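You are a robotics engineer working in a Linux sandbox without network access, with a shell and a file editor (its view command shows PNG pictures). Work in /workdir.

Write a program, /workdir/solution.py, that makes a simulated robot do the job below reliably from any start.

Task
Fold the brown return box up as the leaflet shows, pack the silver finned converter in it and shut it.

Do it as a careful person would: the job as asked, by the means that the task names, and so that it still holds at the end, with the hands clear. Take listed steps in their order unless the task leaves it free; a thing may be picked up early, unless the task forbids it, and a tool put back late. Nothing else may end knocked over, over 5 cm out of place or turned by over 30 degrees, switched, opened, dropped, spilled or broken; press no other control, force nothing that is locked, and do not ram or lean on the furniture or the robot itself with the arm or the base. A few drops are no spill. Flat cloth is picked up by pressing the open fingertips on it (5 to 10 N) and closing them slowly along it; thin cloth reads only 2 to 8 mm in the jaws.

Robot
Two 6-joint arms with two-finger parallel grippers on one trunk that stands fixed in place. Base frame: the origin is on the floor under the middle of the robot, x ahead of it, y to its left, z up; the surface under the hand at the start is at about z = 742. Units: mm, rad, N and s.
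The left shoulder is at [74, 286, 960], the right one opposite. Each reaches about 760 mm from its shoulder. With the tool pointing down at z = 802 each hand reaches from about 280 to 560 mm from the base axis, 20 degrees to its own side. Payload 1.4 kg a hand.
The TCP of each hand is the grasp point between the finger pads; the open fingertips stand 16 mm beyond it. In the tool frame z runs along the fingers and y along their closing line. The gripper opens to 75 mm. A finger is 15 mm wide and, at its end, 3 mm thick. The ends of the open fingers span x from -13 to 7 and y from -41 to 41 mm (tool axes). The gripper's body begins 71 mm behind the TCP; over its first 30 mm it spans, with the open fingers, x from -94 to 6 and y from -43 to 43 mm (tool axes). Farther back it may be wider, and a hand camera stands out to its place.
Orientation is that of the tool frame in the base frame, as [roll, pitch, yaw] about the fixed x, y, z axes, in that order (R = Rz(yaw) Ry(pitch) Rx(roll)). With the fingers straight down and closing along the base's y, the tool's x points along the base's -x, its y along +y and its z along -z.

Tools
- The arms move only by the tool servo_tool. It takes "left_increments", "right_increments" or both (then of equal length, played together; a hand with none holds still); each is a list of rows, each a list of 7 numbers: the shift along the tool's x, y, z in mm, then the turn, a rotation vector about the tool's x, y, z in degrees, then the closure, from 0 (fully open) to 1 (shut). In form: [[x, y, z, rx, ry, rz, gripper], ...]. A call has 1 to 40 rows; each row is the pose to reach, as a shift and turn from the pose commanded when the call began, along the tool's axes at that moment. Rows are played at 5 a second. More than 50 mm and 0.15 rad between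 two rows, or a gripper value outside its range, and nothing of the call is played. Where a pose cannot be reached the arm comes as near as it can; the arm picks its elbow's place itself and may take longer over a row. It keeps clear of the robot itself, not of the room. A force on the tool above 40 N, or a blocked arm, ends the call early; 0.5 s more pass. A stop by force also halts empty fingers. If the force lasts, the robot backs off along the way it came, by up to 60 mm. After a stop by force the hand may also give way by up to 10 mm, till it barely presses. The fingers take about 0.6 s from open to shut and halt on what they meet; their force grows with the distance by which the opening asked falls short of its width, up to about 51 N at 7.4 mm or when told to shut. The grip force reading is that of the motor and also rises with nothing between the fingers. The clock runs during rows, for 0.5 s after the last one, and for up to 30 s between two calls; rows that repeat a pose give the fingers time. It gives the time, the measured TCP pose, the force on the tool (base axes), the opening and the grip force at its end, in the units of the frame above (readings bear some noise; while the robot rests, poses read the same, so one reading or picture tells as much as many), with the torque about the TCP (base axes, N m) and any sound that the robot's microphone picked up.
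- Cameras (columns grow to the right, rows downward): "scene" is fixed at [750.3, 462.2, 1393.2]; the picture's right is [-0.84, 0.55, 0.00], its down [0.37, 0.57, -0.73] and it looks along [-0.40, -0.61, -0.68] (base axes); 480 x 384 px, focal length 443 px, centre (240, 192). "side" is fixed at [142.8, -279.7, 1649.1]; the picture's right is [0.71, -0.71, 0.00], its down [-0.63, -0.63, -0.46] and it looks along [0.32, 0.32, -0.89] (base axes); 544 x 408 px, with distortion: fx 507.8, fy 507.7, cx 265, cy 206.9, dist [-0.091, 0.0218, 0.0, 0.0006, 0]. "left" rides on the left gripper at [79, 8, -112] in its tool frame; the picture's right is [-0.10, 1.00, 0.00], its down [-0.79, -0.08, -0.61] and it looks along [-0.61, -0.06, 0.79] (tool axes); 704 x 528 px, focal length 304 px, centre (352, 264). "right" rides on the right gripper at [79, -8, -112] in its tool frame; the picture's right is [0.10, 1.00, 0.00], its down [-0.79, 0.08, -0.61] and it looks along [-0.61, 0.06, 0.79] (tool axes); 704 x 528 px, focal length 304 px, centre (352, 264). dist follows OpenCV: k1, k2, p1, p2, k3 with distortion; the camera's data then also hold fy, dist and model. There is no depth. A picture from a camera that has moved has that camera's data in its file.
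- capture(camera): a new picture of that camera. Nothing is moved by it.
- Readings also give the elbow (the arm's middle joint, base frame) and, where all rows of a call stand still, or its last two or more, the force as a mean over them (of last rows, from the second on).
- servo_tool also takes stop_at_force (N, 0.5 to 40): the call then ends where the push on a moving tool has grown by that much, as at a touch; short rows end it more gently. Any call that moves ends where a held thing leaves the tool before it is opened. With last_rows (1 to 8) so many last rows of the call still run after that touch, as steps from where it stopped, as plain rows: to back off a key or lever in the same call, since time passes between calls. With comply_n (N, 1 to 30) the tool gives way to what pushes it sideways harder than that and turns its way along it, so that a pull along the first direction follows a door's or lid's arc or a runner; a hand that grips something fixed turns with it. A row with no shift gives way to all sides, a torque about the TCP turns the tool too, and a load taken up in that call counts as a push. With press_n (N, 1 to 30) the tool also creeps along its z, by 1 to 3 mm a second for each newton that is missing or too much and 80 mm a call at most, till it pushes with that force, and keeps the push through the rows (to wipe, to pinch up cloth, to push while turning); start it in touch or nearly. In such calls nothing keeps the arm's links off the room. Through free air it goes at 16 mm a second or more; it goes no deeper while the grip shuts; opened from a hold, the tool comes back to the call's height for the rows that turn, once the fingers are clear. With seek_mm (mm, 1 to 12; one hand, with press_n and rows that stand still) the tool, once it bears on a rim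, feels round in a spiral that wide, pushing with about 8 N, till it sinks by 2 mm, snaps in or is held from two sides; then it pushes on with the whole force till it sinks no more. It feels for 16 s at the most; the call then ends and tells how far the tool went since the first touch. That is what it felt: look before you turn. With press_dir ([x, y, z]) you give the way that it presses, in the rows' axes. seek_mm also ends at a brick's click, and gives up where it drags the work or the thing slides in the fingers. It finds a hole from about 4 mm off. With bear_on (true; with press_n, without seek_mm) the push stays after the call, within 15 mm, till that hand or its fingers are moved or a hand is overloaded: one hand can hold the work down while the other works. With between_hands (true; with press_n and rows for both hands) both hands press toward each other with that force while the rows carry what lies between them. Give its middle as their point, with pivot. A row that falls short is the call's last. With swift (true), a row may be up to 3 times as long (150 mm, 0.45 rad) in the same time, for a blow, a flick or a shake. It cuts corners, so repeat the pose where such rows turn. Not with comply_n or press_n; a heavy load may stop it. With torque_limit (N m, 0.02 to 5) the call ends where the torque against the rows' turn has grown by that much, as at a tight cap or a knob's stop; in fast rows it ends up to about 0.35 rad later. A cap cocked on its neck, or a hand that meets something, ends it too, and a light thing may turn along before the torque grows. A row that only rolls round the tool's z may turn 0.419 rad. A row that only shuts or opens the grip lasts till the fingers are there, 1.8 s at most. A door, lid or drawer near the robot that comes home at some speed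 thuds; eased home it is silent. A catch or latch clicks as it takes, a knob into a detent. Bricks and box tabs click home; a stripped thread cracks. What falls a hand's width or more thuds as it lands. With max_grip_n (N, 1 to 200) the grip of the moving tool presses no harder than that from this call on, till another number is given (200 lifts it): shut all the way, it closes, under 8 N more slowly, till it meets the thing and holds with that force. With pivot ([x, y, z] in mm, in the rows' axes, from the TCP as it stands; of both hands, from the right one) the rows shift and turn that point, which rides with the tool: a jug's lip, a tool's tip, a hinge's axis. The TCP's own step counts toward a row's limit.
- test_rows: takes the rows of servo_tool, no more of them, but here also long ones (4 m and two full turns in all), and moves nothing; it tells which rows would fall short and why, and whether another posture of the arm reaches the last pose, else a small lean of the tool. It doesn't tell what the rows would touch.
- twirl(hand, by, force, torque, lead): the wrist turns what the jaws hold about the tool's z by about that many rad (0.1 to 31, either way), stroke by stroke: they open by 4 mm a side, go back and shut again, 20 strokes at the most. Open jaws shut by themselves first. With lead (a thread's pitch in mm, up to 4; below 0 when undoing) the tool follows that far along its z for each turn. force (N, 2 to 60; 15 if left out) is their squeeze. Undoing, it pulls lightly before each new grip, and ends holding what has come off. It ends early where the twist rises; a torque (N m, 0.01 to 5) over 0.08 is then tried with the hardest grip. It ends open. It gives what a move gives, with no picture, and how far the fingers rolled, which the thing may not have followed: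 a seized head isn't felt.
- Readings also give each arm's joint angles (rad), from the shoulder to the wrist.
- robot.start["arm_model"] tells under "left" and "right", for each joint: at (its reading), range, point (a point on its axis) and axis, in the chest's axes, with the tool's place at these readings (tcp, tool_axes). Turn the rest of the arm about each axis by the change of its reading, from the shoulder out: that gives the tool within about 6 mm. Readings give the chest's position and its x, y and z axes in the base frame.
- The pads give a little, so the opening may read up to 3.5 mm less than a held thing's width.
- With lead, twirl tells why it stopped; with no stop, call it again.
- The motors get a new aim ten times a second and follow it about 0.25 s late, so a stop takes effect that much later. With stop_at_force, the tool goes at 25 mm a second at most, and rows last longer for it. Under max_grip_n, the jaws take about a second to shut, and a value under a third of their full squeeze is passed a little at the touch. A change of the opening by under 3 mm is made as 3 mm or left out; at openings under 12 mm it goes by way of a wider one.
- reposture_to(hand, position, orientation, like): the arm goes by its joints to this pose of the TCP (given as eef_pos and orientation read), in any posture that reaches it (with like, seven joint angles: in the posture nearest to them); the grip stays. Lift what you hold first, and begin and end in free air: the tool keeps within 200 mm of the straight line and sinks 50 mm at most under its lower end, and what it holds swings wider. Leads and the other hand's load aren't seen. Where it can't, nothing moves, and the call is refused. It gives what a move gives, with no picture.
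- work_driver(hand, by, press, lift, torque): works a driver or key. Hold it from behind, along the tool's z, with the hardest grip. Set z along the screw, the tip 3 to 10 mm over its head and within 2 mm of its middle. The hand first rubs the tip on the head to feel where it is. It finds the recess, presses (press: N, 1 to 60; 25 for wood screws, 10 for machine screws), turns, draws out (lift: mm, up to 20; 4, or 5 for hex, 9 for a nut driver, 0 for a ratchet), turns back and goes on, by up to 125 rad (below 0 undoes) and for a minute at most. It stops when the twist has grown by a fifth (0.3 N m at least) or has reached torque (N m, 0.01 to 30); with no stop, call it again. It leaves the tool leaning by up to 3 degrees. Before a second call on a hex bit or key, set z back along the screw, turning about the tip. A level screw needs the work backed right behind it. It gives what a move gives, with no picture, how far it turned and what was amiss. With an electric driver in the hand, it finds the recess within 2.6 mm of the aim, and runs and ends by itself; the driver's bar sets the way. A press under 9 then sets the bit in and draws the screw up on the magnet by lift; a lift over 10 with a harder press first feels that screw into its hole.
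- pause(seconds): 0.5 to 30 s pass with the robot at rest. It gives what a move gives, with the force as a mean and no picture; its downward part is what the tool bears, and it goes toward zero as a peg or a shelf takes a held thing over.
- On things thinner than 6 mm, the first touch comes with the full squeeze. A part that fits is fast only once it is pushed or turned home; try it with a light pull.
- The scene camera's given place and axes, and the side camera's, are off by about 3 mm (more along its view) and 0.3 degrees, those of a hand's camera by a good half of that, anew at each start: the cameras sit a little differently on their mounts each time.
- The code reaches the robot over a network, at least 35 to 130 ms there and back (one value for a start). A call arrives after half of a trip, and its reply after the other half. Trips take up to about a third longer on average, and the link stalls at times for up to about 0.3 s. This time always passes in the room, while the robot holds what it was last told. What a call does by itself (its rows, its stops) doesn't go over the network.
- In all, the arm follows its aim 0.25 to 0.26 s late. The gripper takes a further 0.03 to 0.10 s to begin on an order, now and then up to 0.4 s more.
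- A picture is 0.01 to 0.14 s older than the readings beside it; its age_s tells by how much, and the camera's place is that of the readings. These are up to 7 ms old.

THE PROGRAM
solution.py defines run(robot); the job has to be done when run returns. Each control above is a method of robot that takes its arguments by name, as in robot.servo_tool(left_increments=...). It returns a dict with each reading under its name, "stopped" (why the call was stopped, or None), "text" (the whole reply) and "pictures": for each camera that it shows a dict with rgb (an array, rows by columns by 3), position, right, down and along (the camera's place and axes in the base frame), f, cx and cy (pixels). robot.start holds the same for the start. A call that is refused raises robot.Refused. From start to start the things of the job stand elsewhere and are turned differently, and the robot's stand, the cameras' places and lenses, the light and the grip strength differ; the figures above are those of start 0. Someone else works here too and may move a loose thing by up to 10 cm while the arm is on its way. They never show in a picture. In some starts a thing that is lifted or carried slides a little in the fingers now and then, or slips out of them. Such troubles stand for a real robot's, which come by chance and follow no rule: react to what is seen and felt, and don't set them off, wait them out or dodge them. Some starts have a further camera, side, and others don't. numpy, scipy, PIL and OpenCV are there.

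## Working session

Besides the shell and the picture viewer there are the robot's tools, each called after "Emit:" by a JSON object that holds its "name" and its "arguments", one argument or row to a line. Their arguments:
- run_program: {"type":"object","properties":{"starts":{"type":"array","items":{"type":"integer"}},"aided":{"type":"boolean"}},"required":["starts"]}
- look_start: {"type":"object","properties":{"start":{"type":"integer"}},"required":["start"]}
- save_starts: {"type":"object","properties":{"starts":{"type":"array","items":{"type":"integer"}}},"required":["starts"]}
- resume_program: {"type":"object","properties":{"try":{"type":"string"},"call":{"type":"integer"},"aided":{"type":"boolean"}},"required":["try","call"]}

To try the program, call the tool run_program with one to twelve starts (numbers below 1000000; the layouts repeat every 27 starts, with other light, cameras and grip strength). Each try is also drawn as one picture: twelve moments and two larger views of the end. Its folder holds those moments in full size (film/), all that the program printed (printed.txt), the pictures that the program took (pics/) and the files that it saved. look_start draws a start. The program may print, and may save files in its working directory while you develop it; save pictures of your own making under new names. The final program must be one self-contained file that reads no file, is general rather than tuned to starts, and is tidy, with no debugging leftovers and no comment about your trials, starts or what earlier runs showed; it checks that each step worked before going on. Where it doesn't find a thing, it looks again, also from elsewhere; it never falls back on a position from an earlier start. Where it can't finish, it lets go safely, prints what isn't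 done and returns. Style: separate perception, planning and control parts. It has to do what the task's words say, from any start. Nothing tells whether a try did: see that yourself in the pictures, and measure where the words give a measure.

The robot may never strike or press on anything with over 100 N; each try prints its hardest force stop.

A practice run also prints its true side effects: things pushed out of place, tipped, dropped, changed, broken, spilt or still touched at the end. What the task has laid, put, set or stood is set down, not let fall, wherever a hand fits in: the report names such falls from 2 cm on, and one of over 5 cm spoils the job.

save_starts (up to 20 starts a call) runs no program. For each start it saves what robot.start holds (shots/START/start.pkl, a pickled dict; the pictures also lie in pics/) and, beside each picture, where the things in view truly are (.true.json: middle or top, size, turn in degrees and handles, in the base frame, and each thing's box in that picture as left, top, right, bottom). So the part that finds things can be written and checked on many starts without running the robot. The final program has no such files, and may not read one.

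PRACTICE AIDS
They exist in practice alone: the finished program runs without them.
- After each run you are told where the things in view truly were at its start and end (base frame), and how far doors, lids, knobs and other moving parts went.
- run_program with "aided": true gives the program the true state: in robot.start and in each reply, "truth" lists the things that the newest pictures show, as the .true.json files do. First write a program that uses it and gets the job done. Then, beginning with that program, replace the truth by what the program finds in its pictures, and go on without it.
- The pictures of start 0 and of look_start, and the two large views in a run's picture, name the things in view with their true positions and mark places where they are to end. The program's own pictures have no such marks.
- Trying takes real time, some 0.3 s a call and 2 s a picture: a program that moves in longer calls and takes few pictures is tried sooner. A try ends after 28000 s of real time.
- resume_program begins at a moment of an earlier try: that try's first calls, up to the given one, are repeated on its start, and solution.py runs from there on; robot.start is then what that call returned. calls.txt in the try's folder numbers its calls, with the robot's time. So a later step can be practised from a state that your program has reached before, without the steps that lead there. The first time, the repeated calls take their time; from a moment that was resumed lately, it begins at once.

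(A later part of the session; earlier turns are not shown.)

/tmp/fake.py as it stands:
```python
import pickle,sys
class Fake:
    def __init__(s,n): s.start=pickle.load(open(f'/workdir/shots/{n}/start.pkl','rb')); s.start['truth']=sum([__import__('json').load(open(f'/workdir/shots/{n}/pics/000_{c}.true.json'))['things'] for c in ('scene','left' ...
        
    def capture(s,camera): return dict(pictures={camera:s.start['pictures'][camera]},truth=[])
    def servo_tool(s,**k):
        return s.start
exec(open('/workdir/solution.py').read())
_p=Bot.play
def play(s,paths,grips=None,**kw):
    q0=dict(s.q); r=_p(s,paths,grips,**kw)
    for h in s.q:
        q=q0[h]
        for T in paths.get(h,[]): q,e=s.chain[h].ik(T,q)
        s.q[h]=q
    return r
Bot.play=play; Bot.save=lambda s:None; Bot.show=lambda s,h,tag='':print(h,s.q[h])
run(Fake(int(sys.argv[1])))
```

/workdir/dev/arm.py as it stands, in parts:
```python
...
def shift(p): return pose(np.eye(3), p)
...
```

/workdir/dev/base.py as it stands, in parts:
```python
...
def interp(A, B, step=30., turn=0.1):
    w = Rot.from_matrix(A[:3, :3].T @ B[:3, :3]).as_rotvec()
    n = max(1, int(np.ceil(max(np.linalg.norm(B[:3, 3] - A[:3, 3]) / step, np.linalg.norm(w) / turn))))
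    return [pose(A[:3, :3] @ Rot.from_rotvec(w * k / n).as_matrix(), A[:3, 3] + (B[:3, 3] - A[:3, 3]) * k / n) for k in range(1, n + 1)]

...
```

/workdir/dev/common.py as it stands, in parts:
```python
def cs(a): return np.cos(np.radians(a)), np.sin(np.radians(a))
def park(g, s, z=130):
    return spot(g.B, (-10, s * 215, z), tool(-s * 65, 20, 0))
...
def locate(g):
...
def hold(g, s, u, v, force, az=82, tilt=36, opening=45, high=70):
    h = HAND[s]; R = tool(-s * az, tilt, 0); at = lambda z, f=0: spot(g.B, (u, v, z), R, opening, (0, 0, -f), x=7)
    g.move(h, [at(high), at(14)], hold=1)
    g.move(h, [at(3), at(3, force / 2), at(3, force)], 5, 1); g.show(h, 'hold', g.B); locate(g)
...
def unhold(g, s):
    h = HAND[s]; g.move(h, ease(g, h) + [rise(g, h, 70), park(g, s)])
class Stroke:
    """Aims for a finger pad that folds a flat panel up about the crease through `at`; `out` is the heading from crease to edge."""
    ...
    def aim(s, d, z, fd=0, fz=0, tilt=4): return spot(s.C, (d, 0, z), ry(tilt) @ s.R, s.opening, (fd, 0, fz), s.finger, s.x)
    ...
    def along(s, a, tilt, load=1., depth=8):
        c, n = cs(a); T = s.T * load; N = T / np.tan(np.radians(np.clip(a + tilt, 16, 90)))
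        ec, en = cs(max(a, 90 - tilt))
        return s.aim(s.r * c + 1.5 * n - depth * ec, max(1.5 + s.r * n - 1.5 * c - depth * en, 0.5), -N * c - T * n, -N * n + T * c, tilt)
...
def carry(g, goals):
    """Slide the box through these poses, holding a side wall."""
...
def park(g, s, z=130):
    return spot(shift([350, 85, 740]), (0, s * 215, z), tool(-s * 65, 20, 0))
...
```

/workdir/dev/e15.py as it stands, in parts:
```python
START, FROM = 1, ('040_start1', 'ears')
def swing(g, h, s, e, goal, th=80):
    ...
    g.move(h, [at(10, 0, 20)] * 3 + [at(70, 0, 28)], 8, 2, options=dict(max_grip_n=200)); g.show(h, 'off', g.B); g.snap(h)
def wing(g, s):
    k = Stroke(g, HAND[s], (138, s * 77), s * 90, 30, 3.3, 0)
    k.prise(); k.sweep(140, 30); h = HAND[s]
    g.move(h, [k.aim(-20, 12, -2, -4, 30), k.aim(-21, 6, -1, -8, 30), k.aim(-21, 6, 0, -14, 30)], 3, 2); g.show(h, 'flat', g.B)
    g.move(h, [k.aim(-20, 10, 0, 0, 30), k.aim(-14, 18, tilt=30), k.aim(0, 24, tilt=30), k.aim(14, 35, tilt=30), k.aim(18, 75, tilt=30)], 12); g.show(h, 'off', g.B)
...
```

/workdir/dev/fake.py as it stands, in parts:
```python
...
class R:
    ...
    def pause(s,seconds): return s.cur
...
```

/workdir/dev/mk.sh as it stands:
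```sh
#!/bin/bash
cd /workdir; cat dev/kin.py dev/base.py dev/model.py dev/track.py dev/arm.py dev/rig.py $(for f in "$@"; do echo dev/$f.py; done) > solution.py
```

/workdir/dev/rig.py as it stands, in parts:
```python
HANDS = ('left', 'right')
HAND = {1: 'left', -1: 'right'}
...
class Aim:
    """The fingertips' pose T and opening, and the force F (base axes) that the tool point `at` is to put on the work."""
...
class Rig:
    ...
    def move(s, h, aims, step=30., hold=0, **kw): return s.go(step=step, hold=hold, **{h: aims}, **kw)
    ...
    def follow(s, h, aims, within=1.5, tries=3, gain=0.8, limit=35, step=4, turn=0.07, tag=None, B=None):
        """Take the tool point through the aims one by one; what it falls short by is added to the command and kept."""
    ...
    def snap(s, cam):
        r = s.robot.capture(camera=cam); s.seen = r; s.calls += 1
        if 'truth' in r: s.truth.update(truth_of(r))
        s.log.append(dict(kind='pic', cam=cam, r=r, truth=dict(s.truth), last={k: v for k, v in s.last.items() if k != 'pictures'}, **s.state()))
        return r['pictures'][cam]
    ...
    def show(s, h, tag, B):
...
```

Emit:
{"name": "resume_program", "arguments": {
  "try": "040_start1",
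  "call": 56,
  "aided": true
}}

```text
start 1: the program ran to its end; ended at 248 s after 34 calls; force stops 0; side effects: none; picture: runs/046_start1/film.png
truly, at the start (base frame, mm): brown return box middle [386.0, 92.0, 741.0], turned -77.0 degrees; silver finned converter middle [328.0, -132.0, 752.0], turned 17.0 degrees; brown return box inside top [387.0, 93.0, 743.0], turned -77.0 degrees; brown return box left side middle [364.0, 191.0, 741.0], turned to 0.0 degrees (shut 90.0, open 0.0); brown return box left front ear middle [296.0, 175.0, 741.0], turned to -0.0 degrees (shut 90.0, open 0.0); brown return box right front ear middle [340.0, -21.0, 741.0], turned to -0.0 degrees (shut 90.0, open 0.0); brown return box left back ear middle [430.0, 205.0, 741.0], turned to 0.0 degrees (shut 90.0, open 0.0); brown return box front wall middle [319.0, 77.0, 741.0], turned to -0.0 degrees (shut 90.0, open 0.0); brown return box wall top middle [297.0, 73.0, 741.0], turned to -0.0 degrees (shut 90.0, open 0.0); brown return box back wall middle [452.0, 107.0, 741.0], turned to 0.0 degrees (shut 90.0, open 0.0); brown return box inner wall middle [276.0, 68.0, 741.0], turned to 0.0 degrees (shut 90.0, open 0.0); brown return box right side middle [408.0, -6.0, 741.0], turned to 0.0 degrees (shut 90.0, open 0.0); brown return box left lid wing middle [497.0, 209.0, 741.0], turned to 0.0 degrees (shut 90.0, open 0.0); brown return box lid middle [514.0, 121.0, 741.0], turned to 0.0 degrees (shut 90.0, open 0.0); burnt fan middle [279.0, -280.0, 754.0], turned -96.0 degrees; tray middle [410.0, -260.0, 754.0], turned -90.0 degrees
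truly, at the end (base frame, mm): brown return box middle [320.0, 49.0, 744.0], turned -89.0 degrees; silver finned converter middle [328.0, -132.0, 752.0], turned 17.0 degrees; brown return box inside top [322.0, 49.0, 746.0], turned -89.0 degrees; brown return box right back ear middle [381.0, -53.0, 759.0], turned to -49.6 degrees (shut 90.0, open 0.0); brown return box right side middle [321.0, -38.0, 762.0], turned to 73.9 degrees (shut 90.0, open 0.0); black test lead middle [395.0, 373.0, 744.0]; brown return box right front ear middle [272.0, -16.0, 767.0], turned to 84.3 degrees (shut 90.0, open 0.0); tray middle [410.0, -260.0, 754.0], turned -90.0 degrees; brown return box left back ear middle [377.0, 153.0, 760.0], turned to -54.7 degrees (shut 90.0, open 0.0); brown return box right lid wing middle [455.0, -34.0, 756.0], turned to 57.2 degrees (shut 90.0, open 0.0); burnt fan middle [279.0, -280.0, 754.0], turned -96.0 degrees; brown return box left side middle [319.0, 136.0, 763.0], turned to 75.1 degrees (shut 90.0, open 0.0); brown return box left front ear middle [271.0, 112.0, 767.0], turned to 83.8 degrees (shut 90.0, open 0.0); brown return box back wall middle [389.0, 50.0, 745.0], turned to -2.5 degrees (shut 90.0, open 0.0); brown return box left lid wing middle [453.0, 141.0, 748.0], turned to 10.7 degrees (shut 90.0, open 0.0); brown return box front wall middle [252.0, 48.0, 742.0], turned to 1.0 degrees (shut 90.0, open 0.0)
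truly, parts that move: brown return box left side turns from 90 (shut) to 0 (open) degrees: 0 at the start, 0 to 84.4 on the way, 75.1 at the end; brown return box left front ear turns from 90 (shut) to 0 (open) degrees: -0 at the start, -1.3 to 158.2 on the way, 83.8 at the end; brown return box right front ear turns from 90 (shut) to 0 (open) degrees: -0 at the start, -0.2 to 159.3 on the way, 84.3 at the end; brown return box left back ear turns from 90 (shut) to 0 (open) degrees: 0 at the start, -130 to 1.3 on the way, -54.7 at the end; brown return box front wall turns from 90 (shut) to 0 (open) degrees: -0 at the start, -0 to 2.1 on the way, 1 at the end; brown return box wall top turns from 90 (shut) to 0 (open) degrees: -0 at the start, -0 to 0.1 on the way, 0.1 at the end; brown return box back wall turns from 90 (shut) to 0 (open) degrees: 0 at the start, -7.1 to 3.9 on the way, -2.5 at the end; brown return box inner wall turns from 90 (shut) to 0 (open) degrees: 0 at the start, 0 to 0 on the way, 0 at the end
carry 4 right -1 1
pinch r 2.1 -84.8 21.8 F -0.2 0.1 -0.7 |ls=76 rs=78 lfe=84 rfe=84 lbe=-70 rbe=-61 fw=1| 357 86 4 2
there r 0.8 -83.6 21.1 F -0.0 -0.4 0.4 |lbe=-61 rbe=-52| 325 53 0 1
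off r -2.4 -101.9 68.5 F 0.1 -0.6 2.4 |rs=74| 325 53 0 2
hold r 137.3 -43.9 2.9 F 0.1 0.4 -20.7 |ls=81 rs=79 rbe=-48 bw=-3 l=2 lf=1| 323 53 -1 1
push l 138.6 100.9 0.8 F 0.1 -12.5 -4.2 |rbe=-47| 323 49 -1 1
lift l 138.9 97.2 14.0 F -0.0 -11.0 -0.6 |llw=28| 323 48 -1 1
seat l 138.9 114.1 0.8 F -0.1 -0.7 -1.8 |llw=9| 
top l 135.9 54.1 14.4 F 0.1 -0.3 -1.2 |llw=11| 
flat l 136.8 56.5 4.2 F 0.2 -0.3 -14.2 || 
off l 135.6 95.4 71.3 F 0.3 0.3 0.9 || 
hold l 136.9 42.8 3.7 F 0.0 -0.7 -20.5 |lbe=-54| 320 49 1 1
push r 139.7 -102.2 1.0 F -0.1 12.6 -3.4 |rbe=-48| 
lift r 144.2 -22.8 35.3 F -0.2 1.6 -1.5 |rbe=-49 rlw=49| 320 50 1 1
seat r 137.1 -114.1 2.1 F 0.5 1.4 -3.5 |rlw=37| 
top r 138.4 -68.7 16.3 F -0.1 3.6 -3.1 |rlw=109| 
flat r 138.4 -74.6 2.4 F -0.5 2.7 -14.4 |rlw=63| 
off r 136.9 -95.3 69.1 F -0.0 -0.4 1.7 |rlw=57| 
== wings call 90 t=248
```

```bash
cd /workdir; python3 - <<'E'
s=open('/workdir/dev/e15.py').read()
a=s.index("def wing(g, s):")
s=s[:a]+'''def other(h): return HANDS[h == 'left']
def prise(k, top=56, N=13):
    g, h, r, at = k.g, k.h, k.r, k.aim; o = other(h); H = g.now[o]
    def both(aims, step):
        g.play({h: aims, o: [Aim(H.T, H.opening, H.F - [0.6, 0.6, 0] * a.F, H.at) for a in aims]})
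    g.move(h, [at(r + 10, 70), at(r + 9, 14)], hold=1)
    g.move(h, at(r + 7, 1, 0, -4), 5, 1)
    both([at(r + 3, 0, -1, -4), at(r, 0, -2, -4)] + [at(r - 2 * t, 0, -N * t, -4) for t in (.3, .5, .7, .85, 1, 1)], 3); g.show(h, 'push', g.B)
    def arc(a):
        c, n = cs(a); ft = min(a / 14, 1.2) * k.T; f = N * np.interp(a, [0, 15, 35, 55], [0.9, 0.85, 0.5, 0.25])
        return at((r - 2) * c, r * n - np.interp(a, [35, 55], [0, 3]), -f * c - ft * n, -f * n + ft * c + 1.5)
    both([arc(a) for a in range(0, 31, 3)] + [arc(30)], 5); g.show(h, 'lift', g.B)
    both([arc(a) for a in range(33, top + 1, 3)] + [arc(top)], 5); g.show(h, 'lift', g.B)
    both([at(r * 0.7, r * 0.6), at(r - 2, r / 2), at(r + 10, r / 2 - 3)], 6); g.show(h, 'rest', g.B)
def sweep(k, top, tilt=30):
    g, h, r = k.g, k.h, k.r
    g.move(h, [k.aim(r + 9, 3, tilt=tilt), k.aim(r + 4, 1, 0, -2, tilt)], 6, 1); g.show(h, 'seat', g.B)
    g.move(h, [k.along(16, tilt, 0.4)] + [k.along(a, tilt) for a in (*range(16, 48, 4), 50, 60)], 10, 1); g.show(h, 'up', g.B)
    g.follow(h, [k.along(a, tilt) for a in range(80, top + 1, 20)], 2, 2, tag='over', B=g.B)
def wing(g, s):
    k = Stroke(g, HAND[s], (138, s * 77), s * 90, 30, 3.3, 0)
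    prise(k); sweep(k, 160); h = HAND[s]
    g.move(h, [Aim(shift(g.bias[h]) @ a.T, a.opening, a.F, a.at) for a in (k.aim(-21, 6, -1, -8, 30), k.aim(-21, 6, 0, -12, 30))], 3, 2); g.show(h, 'flat', g.B); g.bias[h] *= 0
    g.move(h, [k.aim(-20, 10, 0, 0, 30), k.aim(-14, 18, tilt=30), k.aim(0, 24, tilt=30), k.aim(14, 35, tilt=30), k.aim(18, 75, tilt=30)], 12); g.show(h, 'off', g.B)
def shift_in(g):
    carry(g, [(350, 75, 2), (340, 62, 0), (336, 52, 0)]); g.pause(0.5); locate(g)
def wings(g):
    for s in (1, -1):
        hold(g, -s, 138, -s * 38, 20); wing(g, s); g.move(HAND[s], park(g, s)); unhold(g, -s)
    g.snap('left'); g.snap('right')
STAGES = [drag, left_side, right_side, ears, shift_in, wings]
'''
open('/workdir/dev/e15.py','w').write(s)
E
dev/mk.sh cal common e15 main; python3 dev/fake.py 1 2>&1 | grep -E '!!|==|Error' | tail -8
```

```text
== drag call 8 t=14
== left_side call 20 t=45
== right_side call 30 t=69
== ears call 56 t=162
== shift_in call 62 t=174
== wings call 112 t=258
```

Emit:
{"name": "resume_program", "arguments": {
  "try": "040_start1",
  "call": 56,
  "aided": true
}}

```text
start 1: the program ran to its end; ended at 265 s after 56 calls; force stops 0; side effects: none; picture: runs/047_start1/film.png
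truly, at the start (base frame, mm): brown return box middle [386.0, 92.0, 741.0], turned -77.0 degrees; silver finned converter middle [328.0, -132.0, 752.0], turned 17.0 degrees; brown return box inside top [387.0, 93.0, 743.0], turned -77.0 degrees; brown return box left side middle [364.0, 191.0, 741.0], turned to 0.0 degrees (shut 90.0, open 0.0); brown return box left front ear middle [296.0, 175.0, 741.0], turned to -0.0 degrees (shut 90.0, open 0.0); brown return box right front ear middle [340.0, -21.0, 741.0], turned to -0.0 degrees (shut 90.0, open 0.0); brown return box left back ear middle [430.0, 205.0, 741.0], turned to 0.0 degrees (shut 90.0, open 0.0); brown return box front wall middle [319.0, 77.0, 741.0], turned to -0.0 degrees (shut 90.0, open 0.0); brown return box wall top middle [297.0, 73.0, 741.0], turned to -0.0 degrees (shut 90.0, open 0.0); brown return box back wall middle [452.0, 107.0, 741.0], turned to 0.0 degrees (shut 90.0, open 0.0); brown return box inner wall middle [276.0, 68.0, 741.0], turned to 0.0 degrees (shut 90.0, open 0.0); brown return box right side middle [408.0, -6.0, 741.0], turned to 0.0 degrees (shut 90.0, open 0.0); brown return box left lid wing middle [497.0, 209.0, 741.0], turned to 0.0 degrees (shut 90.0, open 0.0); brown return box lid middle [514.0, 121.0, 741.0], turned to 0.0 degrees (shut 90.0, open 0.0); burnt fan middle [279.0, -280.0, 754.0], turned -96.0 degrees; tray middle [410.0, -260.0, 754.0], turned -90.0 degrees
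truly, at the end (base frame, mm): brown return box middle [324.0, 52.0, 744.0], turned -90.0 degrees; silver finned converter middle [328.0, -132.0, 752.0], turned 17.0 degrees; brown return box inside top [326.0, 52.0, 746.0], turned -90.0 degrees; brown return box right back ear middle [384.0, -50.0, 759.0], turned to -49.1 degrees (shut 90.0, open 0.0); brown return box right side middle [323.0, -35.0, 762.0], turned to 73.8 degrees (shut 90.0, open 0.0); black test lead middle [395.0, 373.0, 744.0]; brown return box right front ear middle [275.0, -12.0, 767.0], turned to 84.3 degrees (shut 90.0, open 0.0); tray middle [410.0, -260.0, 754.0], turned -90.0 degrees; brown return box left back ear middle [382.0, 156.0, 760.0], turned to -56.2 degrees (shut 90.0, open 0.0); burnt fan middle [279.0, -280.0, 754.0], turned -96.0 degrees; brown return box right lid wing middle [458.0, -38.0, 746.0], turned to 1.6 degrees (shut 90.0, open 0.0); brown return box left side middle [324.0, 139.0, 763.0], turned to 75.3 degrees (shut 90.0, open 0.0); brown return box left front ear middle [275.0, 116.0, 767.0], turned to 83.8 degrees (shut 90.0, open 0.0); brown return box left lid wing middle [458.0, 142.0, 746.0], turned to 3.3 degrees (shut 90.0, open 0.0); brown return box back wall middle [393.0, 52.0, 745.0], turned to -2.5 degrees (shut 90.0, open 0.0); black banana plug middle [371.0, 522.0, 748.0], turned -88.0 degrees
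truly, parts that move: brown return box left side turns from 90 (shut) to 0 (open) degrees: 0 at the start, 0 to 80.6 on the way, 75.3 at the end; brown return box left front ear turns from 90 (shut) to 0 (open) degrees: -0 at the start, -0 to 84 on the way, 83.8 at the end; brown return box right front ear turns from 90 (shut) to 0 (open) degrees: -0 at the start, -0 to 84.4 on the way, 84.3 at the end; brown return box left back ear turns from 90 (shut) to 0 (open) degrees: 0 at the start, -71.5 to 0 on the way, -56.2 at the end; brown return box front wall turns from 90 (shut) to 0 (open) degrees: -0 at the start, -0 to 1.4 on the way, 1 at the end; brown return box wall top turns from 90 (shut) to 0 (open) degrees: -0 at the start, -0 to 0.2 on the way, 0.2 at the end; brown return box back wall turns from 90 (shut) to 0 (open) degrees: 0 at the start, -2.8 to 0 on the way, -2.5 at the end; brown return box inner wall turns from 90 (shut) to 0 (open) degrees: 0 at the start, 0 to 0 on the way, 0 at the end
carry 4 right -1 1
pinch r 1.5 -84.5 22.2 F 0.0 0.1 -1.3 |ls=76 rs=78 lfe=84 rfe=84 lbe=-70 rbe=-62 fw=1| 357 87 4 2
there r -0.2 -84.1 21.1 F 0.0 -0.3 0.4 |lbe=-62 rbe=-52| 329 53 0 2
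off r -2.6 -101.6 68.7 F 0.1 -0.4 2.2 |rs=74| 
== shift_in call 62 t=178
hold r 136.7 -44.2 3.3 F 0.2 0.8 -21.1 |ls=80 rs=79 lbe=-60 rbe=-47 bw=-3 l=2| 325 52 -1 1
push l 137.9 104.7 1.0 F 0.2 -12.6 -4.6 || 
lift l 133.7 52.1 16.5 F 0.8 -0.6 3.0 |llw=2| 
lift l 140.9 58.8 28.8 F 0.1 0.1 0.0 || 
rest l 138.2 116.3 11.4 F 0.0 0.3 0.1 || 
seat l 139.5 115.0 1.0 F -0.1 -1.0 -2.0 || 
up l 137.0 73.6 26.3 F 0.0 0.3 0.7 || 
over k1 o29 l 138.3 76.6 28.0 F -0.0 0.2 -0.0 || 
over k1 o29 l 138.4 74.7 23.3 F -0.2 -0.3 -1.1 || 326 52 -1 1
over k1 o29 l 136.9 68.2 17.6 F -0.1 -0.1 -0.4 || 
over k1 o29 l 138.2 62.9 13.2 F -0.3 0.5 0.4 || 
over k1 o29 l 137.5 57.9 8.6 F -0.1 0.1 -0.6 || 
flat l 137.9 61.3 3.5 F -0.1 0.2 -9.3 || 
off l 134.3 96.0 70.6 F 0.1 0.7 2.0 || 
hold l 138.2 41.6 3.9 F 0.3 -1.0 -21.2 |lbe=-56 lf=1| 324 52 0 1
push r 136.6 -103.1 0.9 F 0.3 12.6 -4.4 || 
lift r 142.3 -39.9 30.9 F -0.2 0.2 0.9 |rlw=1| 
lift r 142.1 -54.1 34.0 F -0.2 -0.4 0.3 || 
rest r 136.2 -114.8 10.6 F 0.2 -0.2 0.2 || 
seat r 135.6 -114.3 2.2 F 0.5 1.1 -3.4 || 
up r 138.6 -71.9 30.4 F -0.2 -0.9 1.0 || 
over k1 o30 r 139.0 -76.6 25.6 F -0.0 0.2 -0.2 || 
over k1 o30 r 136.9 -76.4 20.5 F -0.1 0.1 -0.1 || 
over k1 o30 r 136.6 -67.2 19.1 F -0.0 -0.0 -0.2 || 
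over k1 o30 r 138.2 -62.7 15.4 F -0.1 0.2 -1.0 || 
over k1 o30 r 134.6 -59.3 7.0 F -0.2 -0.5 0.6 || 
flat r 136.8 -62.4 4.5 F -0.0 0.0 -9.8 || 
off r 136.8 -94.3 69.2 F -0.2 -1.0 2.1 || 
== wings call 112 t=265
```

```bash
cd /workdir
python3 - <<'E'
s=open('/workdir/dev/e15.py').read()
s=s.replace("('040_start1', 'ears')","('047_start1', 'shift_in')")
s=s.replace("top=56, N=13","top=56, N=20").replace("hold(g, -s, 138, -s * 38, 20)","hold(g, -s, 138, -s * 38, 26)")
s=s.replace("[0.9, 0.85, 0.5, 0.25]","[1, 0.95, 0.45, 0.16]")
s=s.replace("""    both([arc(a) for a in range(0, 31, 3)] + [arc(30)], 5); g.show(h, 'lift', g.B)
""","""    both([arc(a) for a in range(0, 10, 3)], 5); g.show(h, 'lift', g.B)
    both([arc(a) for a in range(12, 19, 3)], 5); g.show(h, 'lift', g.B)
    both([arc(a) for a in range(21, 31, 3)] + [arc(30)], 5); g.show(h, 'lift', g.B)
""")
open('/workdir/dev/e15.py','w').write(s)
E
dev/mk.sh cal common e15 main; python3 dev/fake.py 1 2>&1 | grep -E '!!|==|Error' | tail -8
```

```text
== drag call 8 t=14
== left_side call 20 t=45
== right_side call 30 t=69
== ears call 56 t=162
== shift_in call 62 t=174
== wings call 116 t=260
```

Emit:
{"name": "resume_program", "arguments": {
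  "try": "047_start1",
  "call": 62,
  "aided": true
}}

```text
start 1: the program crashed; ended at 190 s after 5 calls; force stops 0; side effects: pk box lid is still touched; pk box left dust is still touched; picture: runs/048_start1/film.png
truly, at the start (base frame, mm): brown return box middle [386.0, 92.0, 741.0], turned -77.0 degrees; silver finned converter middle [328.0, -132.0, 752.0], turned 17.0 degrees; brown return box inside top [387.0, 93.0, 743.0], turned -77.0 degrees; brown return box left side middle [364.0, 191.0, 741.0], turned to 0.0 degrees (shut 90.0, open 0.0); brown return box left front ear middle [296.0, 175.0, 741.0], turned to -0.0 degrees (shut 90.0, open 0.0); brown return box right front ear middle [340.0, -21.0, 741.0], turned to -0.0 degrees (shut 90.0, open 0.0); brown return box left back ear middle [430.0, 205.0, 741.0], turned to 0.0 degrees (shut 90.0, open 0.0); brown return box front wall middle [319.0, 77.0, 741.0], turned to -0.0 degrees (shut 90.0, open 0.0); brown return box wall top middle [297.0, 73.0, 741.0], turned to -0.0 degrees (shut 90.0, open 0.0); brown return box back wall middle [452.0, 107.0, 741.0], turned to 0.0 degrees (shut 90.0, open 0.0); brown return box inner wall middle [276.0, 68.0, 741.0], turned to 0.0 degrees (shut 90.0, open 0.0); brown return box right side middle [408.0, -6.0, 741.0], turned to 0.0 degrees (shut 90.0, open 0.0); brown return box left lid wing middle [497.0, 209.0, 741.0], turned to 0.0 degrees (shut 90.0, open 0.0); brown return box lid middle [514.0, 121.0, 741.0], turned to 0.0 degrees (shut 90.0, open 0.0); burnt fan middle [279.0, -280.0, 754.0], turned -96.0 degrees; tray middle [410.0, -260.0, 754.0], turned -90.0 degrees
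truly, at the end (base frame, mm): brown return box middle [327.0, 53.0, 742.0], turned -91.0 degrees; silver finned converter middle [328.0, -132.0, 752.0], turned 17.0 degrees; brown return box inside top [328.0, 53.0, 744.0], turned -91.0 degrees; brown return box left lid wing middle [461.0, 141.0, 741.0], turned to -0.0 degrees (shut 90.0, open 0.0); brown return box right lid wing middle [459.0, -39.0, 741.0], turned to 0.3 degrees (shut 90.0, open 0.0); brown return box lid middle [458.0, 51.0, 741.0], turned to 1.9 degrees (shut 90.0, open 0.0); brown return box lid flap middle [516.0, 50.0, 742.0], turned to 0.7 degrees (shut 90.0, open 0.0); brown return box left back ear middle [384.0, 155.0, 758.0], turned to -60.5 degrees (shut 90.0, open 0.0); brown return box back wall middle [395.0, 52.0, 742.0], turned to -2.7 degrees (shut 90.0, open 0.0); brown return box right back ear middle [385.0, -49.0, 758.0], turned to -48.7 degrees (shut 90.0, open 0.0); brown return box left side middle [328.0, 137.0, 761.0], turned to 80.7 degrees (shut 90.0, open 0.0); brown return box right side middle [325.0, -32.0, 761.0], turned to 79.3 degrees (shut 90.0, open 0.0); brown return box right front ear middle [277.0, -9.0, 764.0], turned to 84.4 degrees (shut 90.0, open 0.0); brown return box left front ear middle [279.0, 115.0, 764.0], turned to 83.9 degrees (shut 90.0, open 0.0); brown return box front wall middle [258.0, 54.0, 742.0], turned to 1.1 degrees (shut 90.0, open 0.0); brown return box wall top middle [236.0, 54.0, 742.0], turned to 0.2 degrees (shut 90.0, open 0.0)
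truly, parts that move: brown return box left side turns from 90 (shut) to 0 (open) degrees: 0 at the start, 0 to 80.7 on the way, 80.7 at the end; brown return box left front ear turns from 90 (shut) to 0 (open) degrees: -0 at the start, -0 to 84 on the way, 83.9 at the end; brown return box right front ear turns from 90 (shut) to 0 (open) degrees: -0 at the start, -0 to 84.4 on the way, 84.4 at the end; brown return box left back ear turns from 90 (shut) to 0 (open) degrees: 0 at the start, -71.5 to 0 on the way, -60.5 at the end; brown return box front wall turns from 90 (shut) to 0 (open) degrees: -0 at the start, -0 to 1.4 on the way, 1.1 at the end; brown return box wall top turns from 90 (shut) to 0 (open) degrees: -0 at the start, -0 to 0.2 on the way, 0.2 at the end; brown return box back wall turns from 90 (shut) to 0 (open) degrees: 0 at the start, -2.7 to 0 on the way, -2.7 at the end; brown return box inner wall turns from 90 (shut) to 0 (open) degrees: 0 at the start, 0 to 0 on the way, 0 at the end
hold r 135.7 -43.8 0.8 F 0.0 0.4 -26.4 |ls=81 rs=79 lfe=84 rfe=84 lbe=-60 rbe=-49 fw=1 bw=-3 l=2| 327 53 -1 1
  NOTE left hand out of reach, approached as far as the arm can: row 6 (row 6: the arm would meet the other arm; short by 16.0 mm and 0.052 rad)
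  NOTE right hand out of reach, approached as far as the arm can: row 6 (row 6: the arm would meet the other arm; short by 3.0 mm and 0.017 rad)
Traceback (most recent call last):
  File "solution.py", line 780, in run
    f(g); print('==', f.__name__, 'call', g.calls, 't=%.0f' % g.last['time_s'])
    ~^^^
  File "solution.py", line 763, in wings
    hold(g, -s, 138, -s * 38, 26); wing(g, s); g.move(HAND[s], park(g, s)); unhold(g, -s)
                                   ~~~~^^^^^^
  File "solution.py", line 756, in wing
    prise(k); sweep(k, 160); h = HAND[s]
    ~~~~~^^^
  File "solution.py", line 740, in prise
    both([at(r + 3, 0, -1, -4), at(r, 0, -2, -4)] + [at(r - 2 * t, 0, -N * t, -4) for t in (.3, .5, .7, .85, 1, 1)], 3); g.show(h, 'push', g.B)
    ~~~~^^^^^^^^^^^^^^^^^^^^^^^^^^^^^^^^^^^^^^^^^^^^^^^^^^^^^^^^^^^^^^^^^^^^^^^^^^^^^^^^^^^^^^^^^^^^^^^^^^^^^^^^^^^^^^^
  File "solution.py", line 737, in both
    g.play({h: aims, o: [Aim(H.T, H.opening, H.F - [0.6, 0.6, 0] * a.F, H.at) for a in aims]})
    ~~~~~~^^^^^^^^^^^^^^^^^^^^^^^^^^^^^^^^^^^^^^^^^^^^^^^^^^^^^^^^^^^^^^^^^^^^^^^^^^^^^^^^^^^^
  File "solution.py", line 461, in play
    if 'out of reach' in s.last['text'] or (s.last['stopped'] and 'stop_at_force' not in kw): raise RuntimeError('call cut short')
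                                                                                              ^^^^^^^^^^^^^^^^^^^^^^^^^^^^^^^^^^^^
RuntimeError: call cut short
```

```bash
cd /workdir; wc -l dev/*.py; ls runs | tail -5
```

```text
     5 dev/all.py
    87 dev/arm.py
    81 dev/base.py
     6 dev/cal.py
    12 dev/calib1.py
    31 dev/calib2.py
    62 dev/calib3.py
    46 dev/clear.py
   134 dev/common.py
    15 dev/e1.py
   167 dev/e10.py
    57 dev/e11.py
    23 dev/e12.py
    16 dev/e13.py
    77 dev/e14.py
   109 dev/e15.py
    22 dev/e2.py
    19 dev/e3.py
    22 dev/e4.py
    54 dev/e5.py
    61 dev/e6.py
    80 dev/e7.py
    94 dev/e8.py
   176 dev/e9.py
    30 dev/fake.py
    31 dev/geo.py
    47 dev/kin.py
    18 dev/main.py
    61 dev/model.py
    11 dev/mont.py
   124 dev/rig.py
   116 dev/track.py
  1894 total
044_start1
045_start1
046_start1
047_start1
048_start1
```

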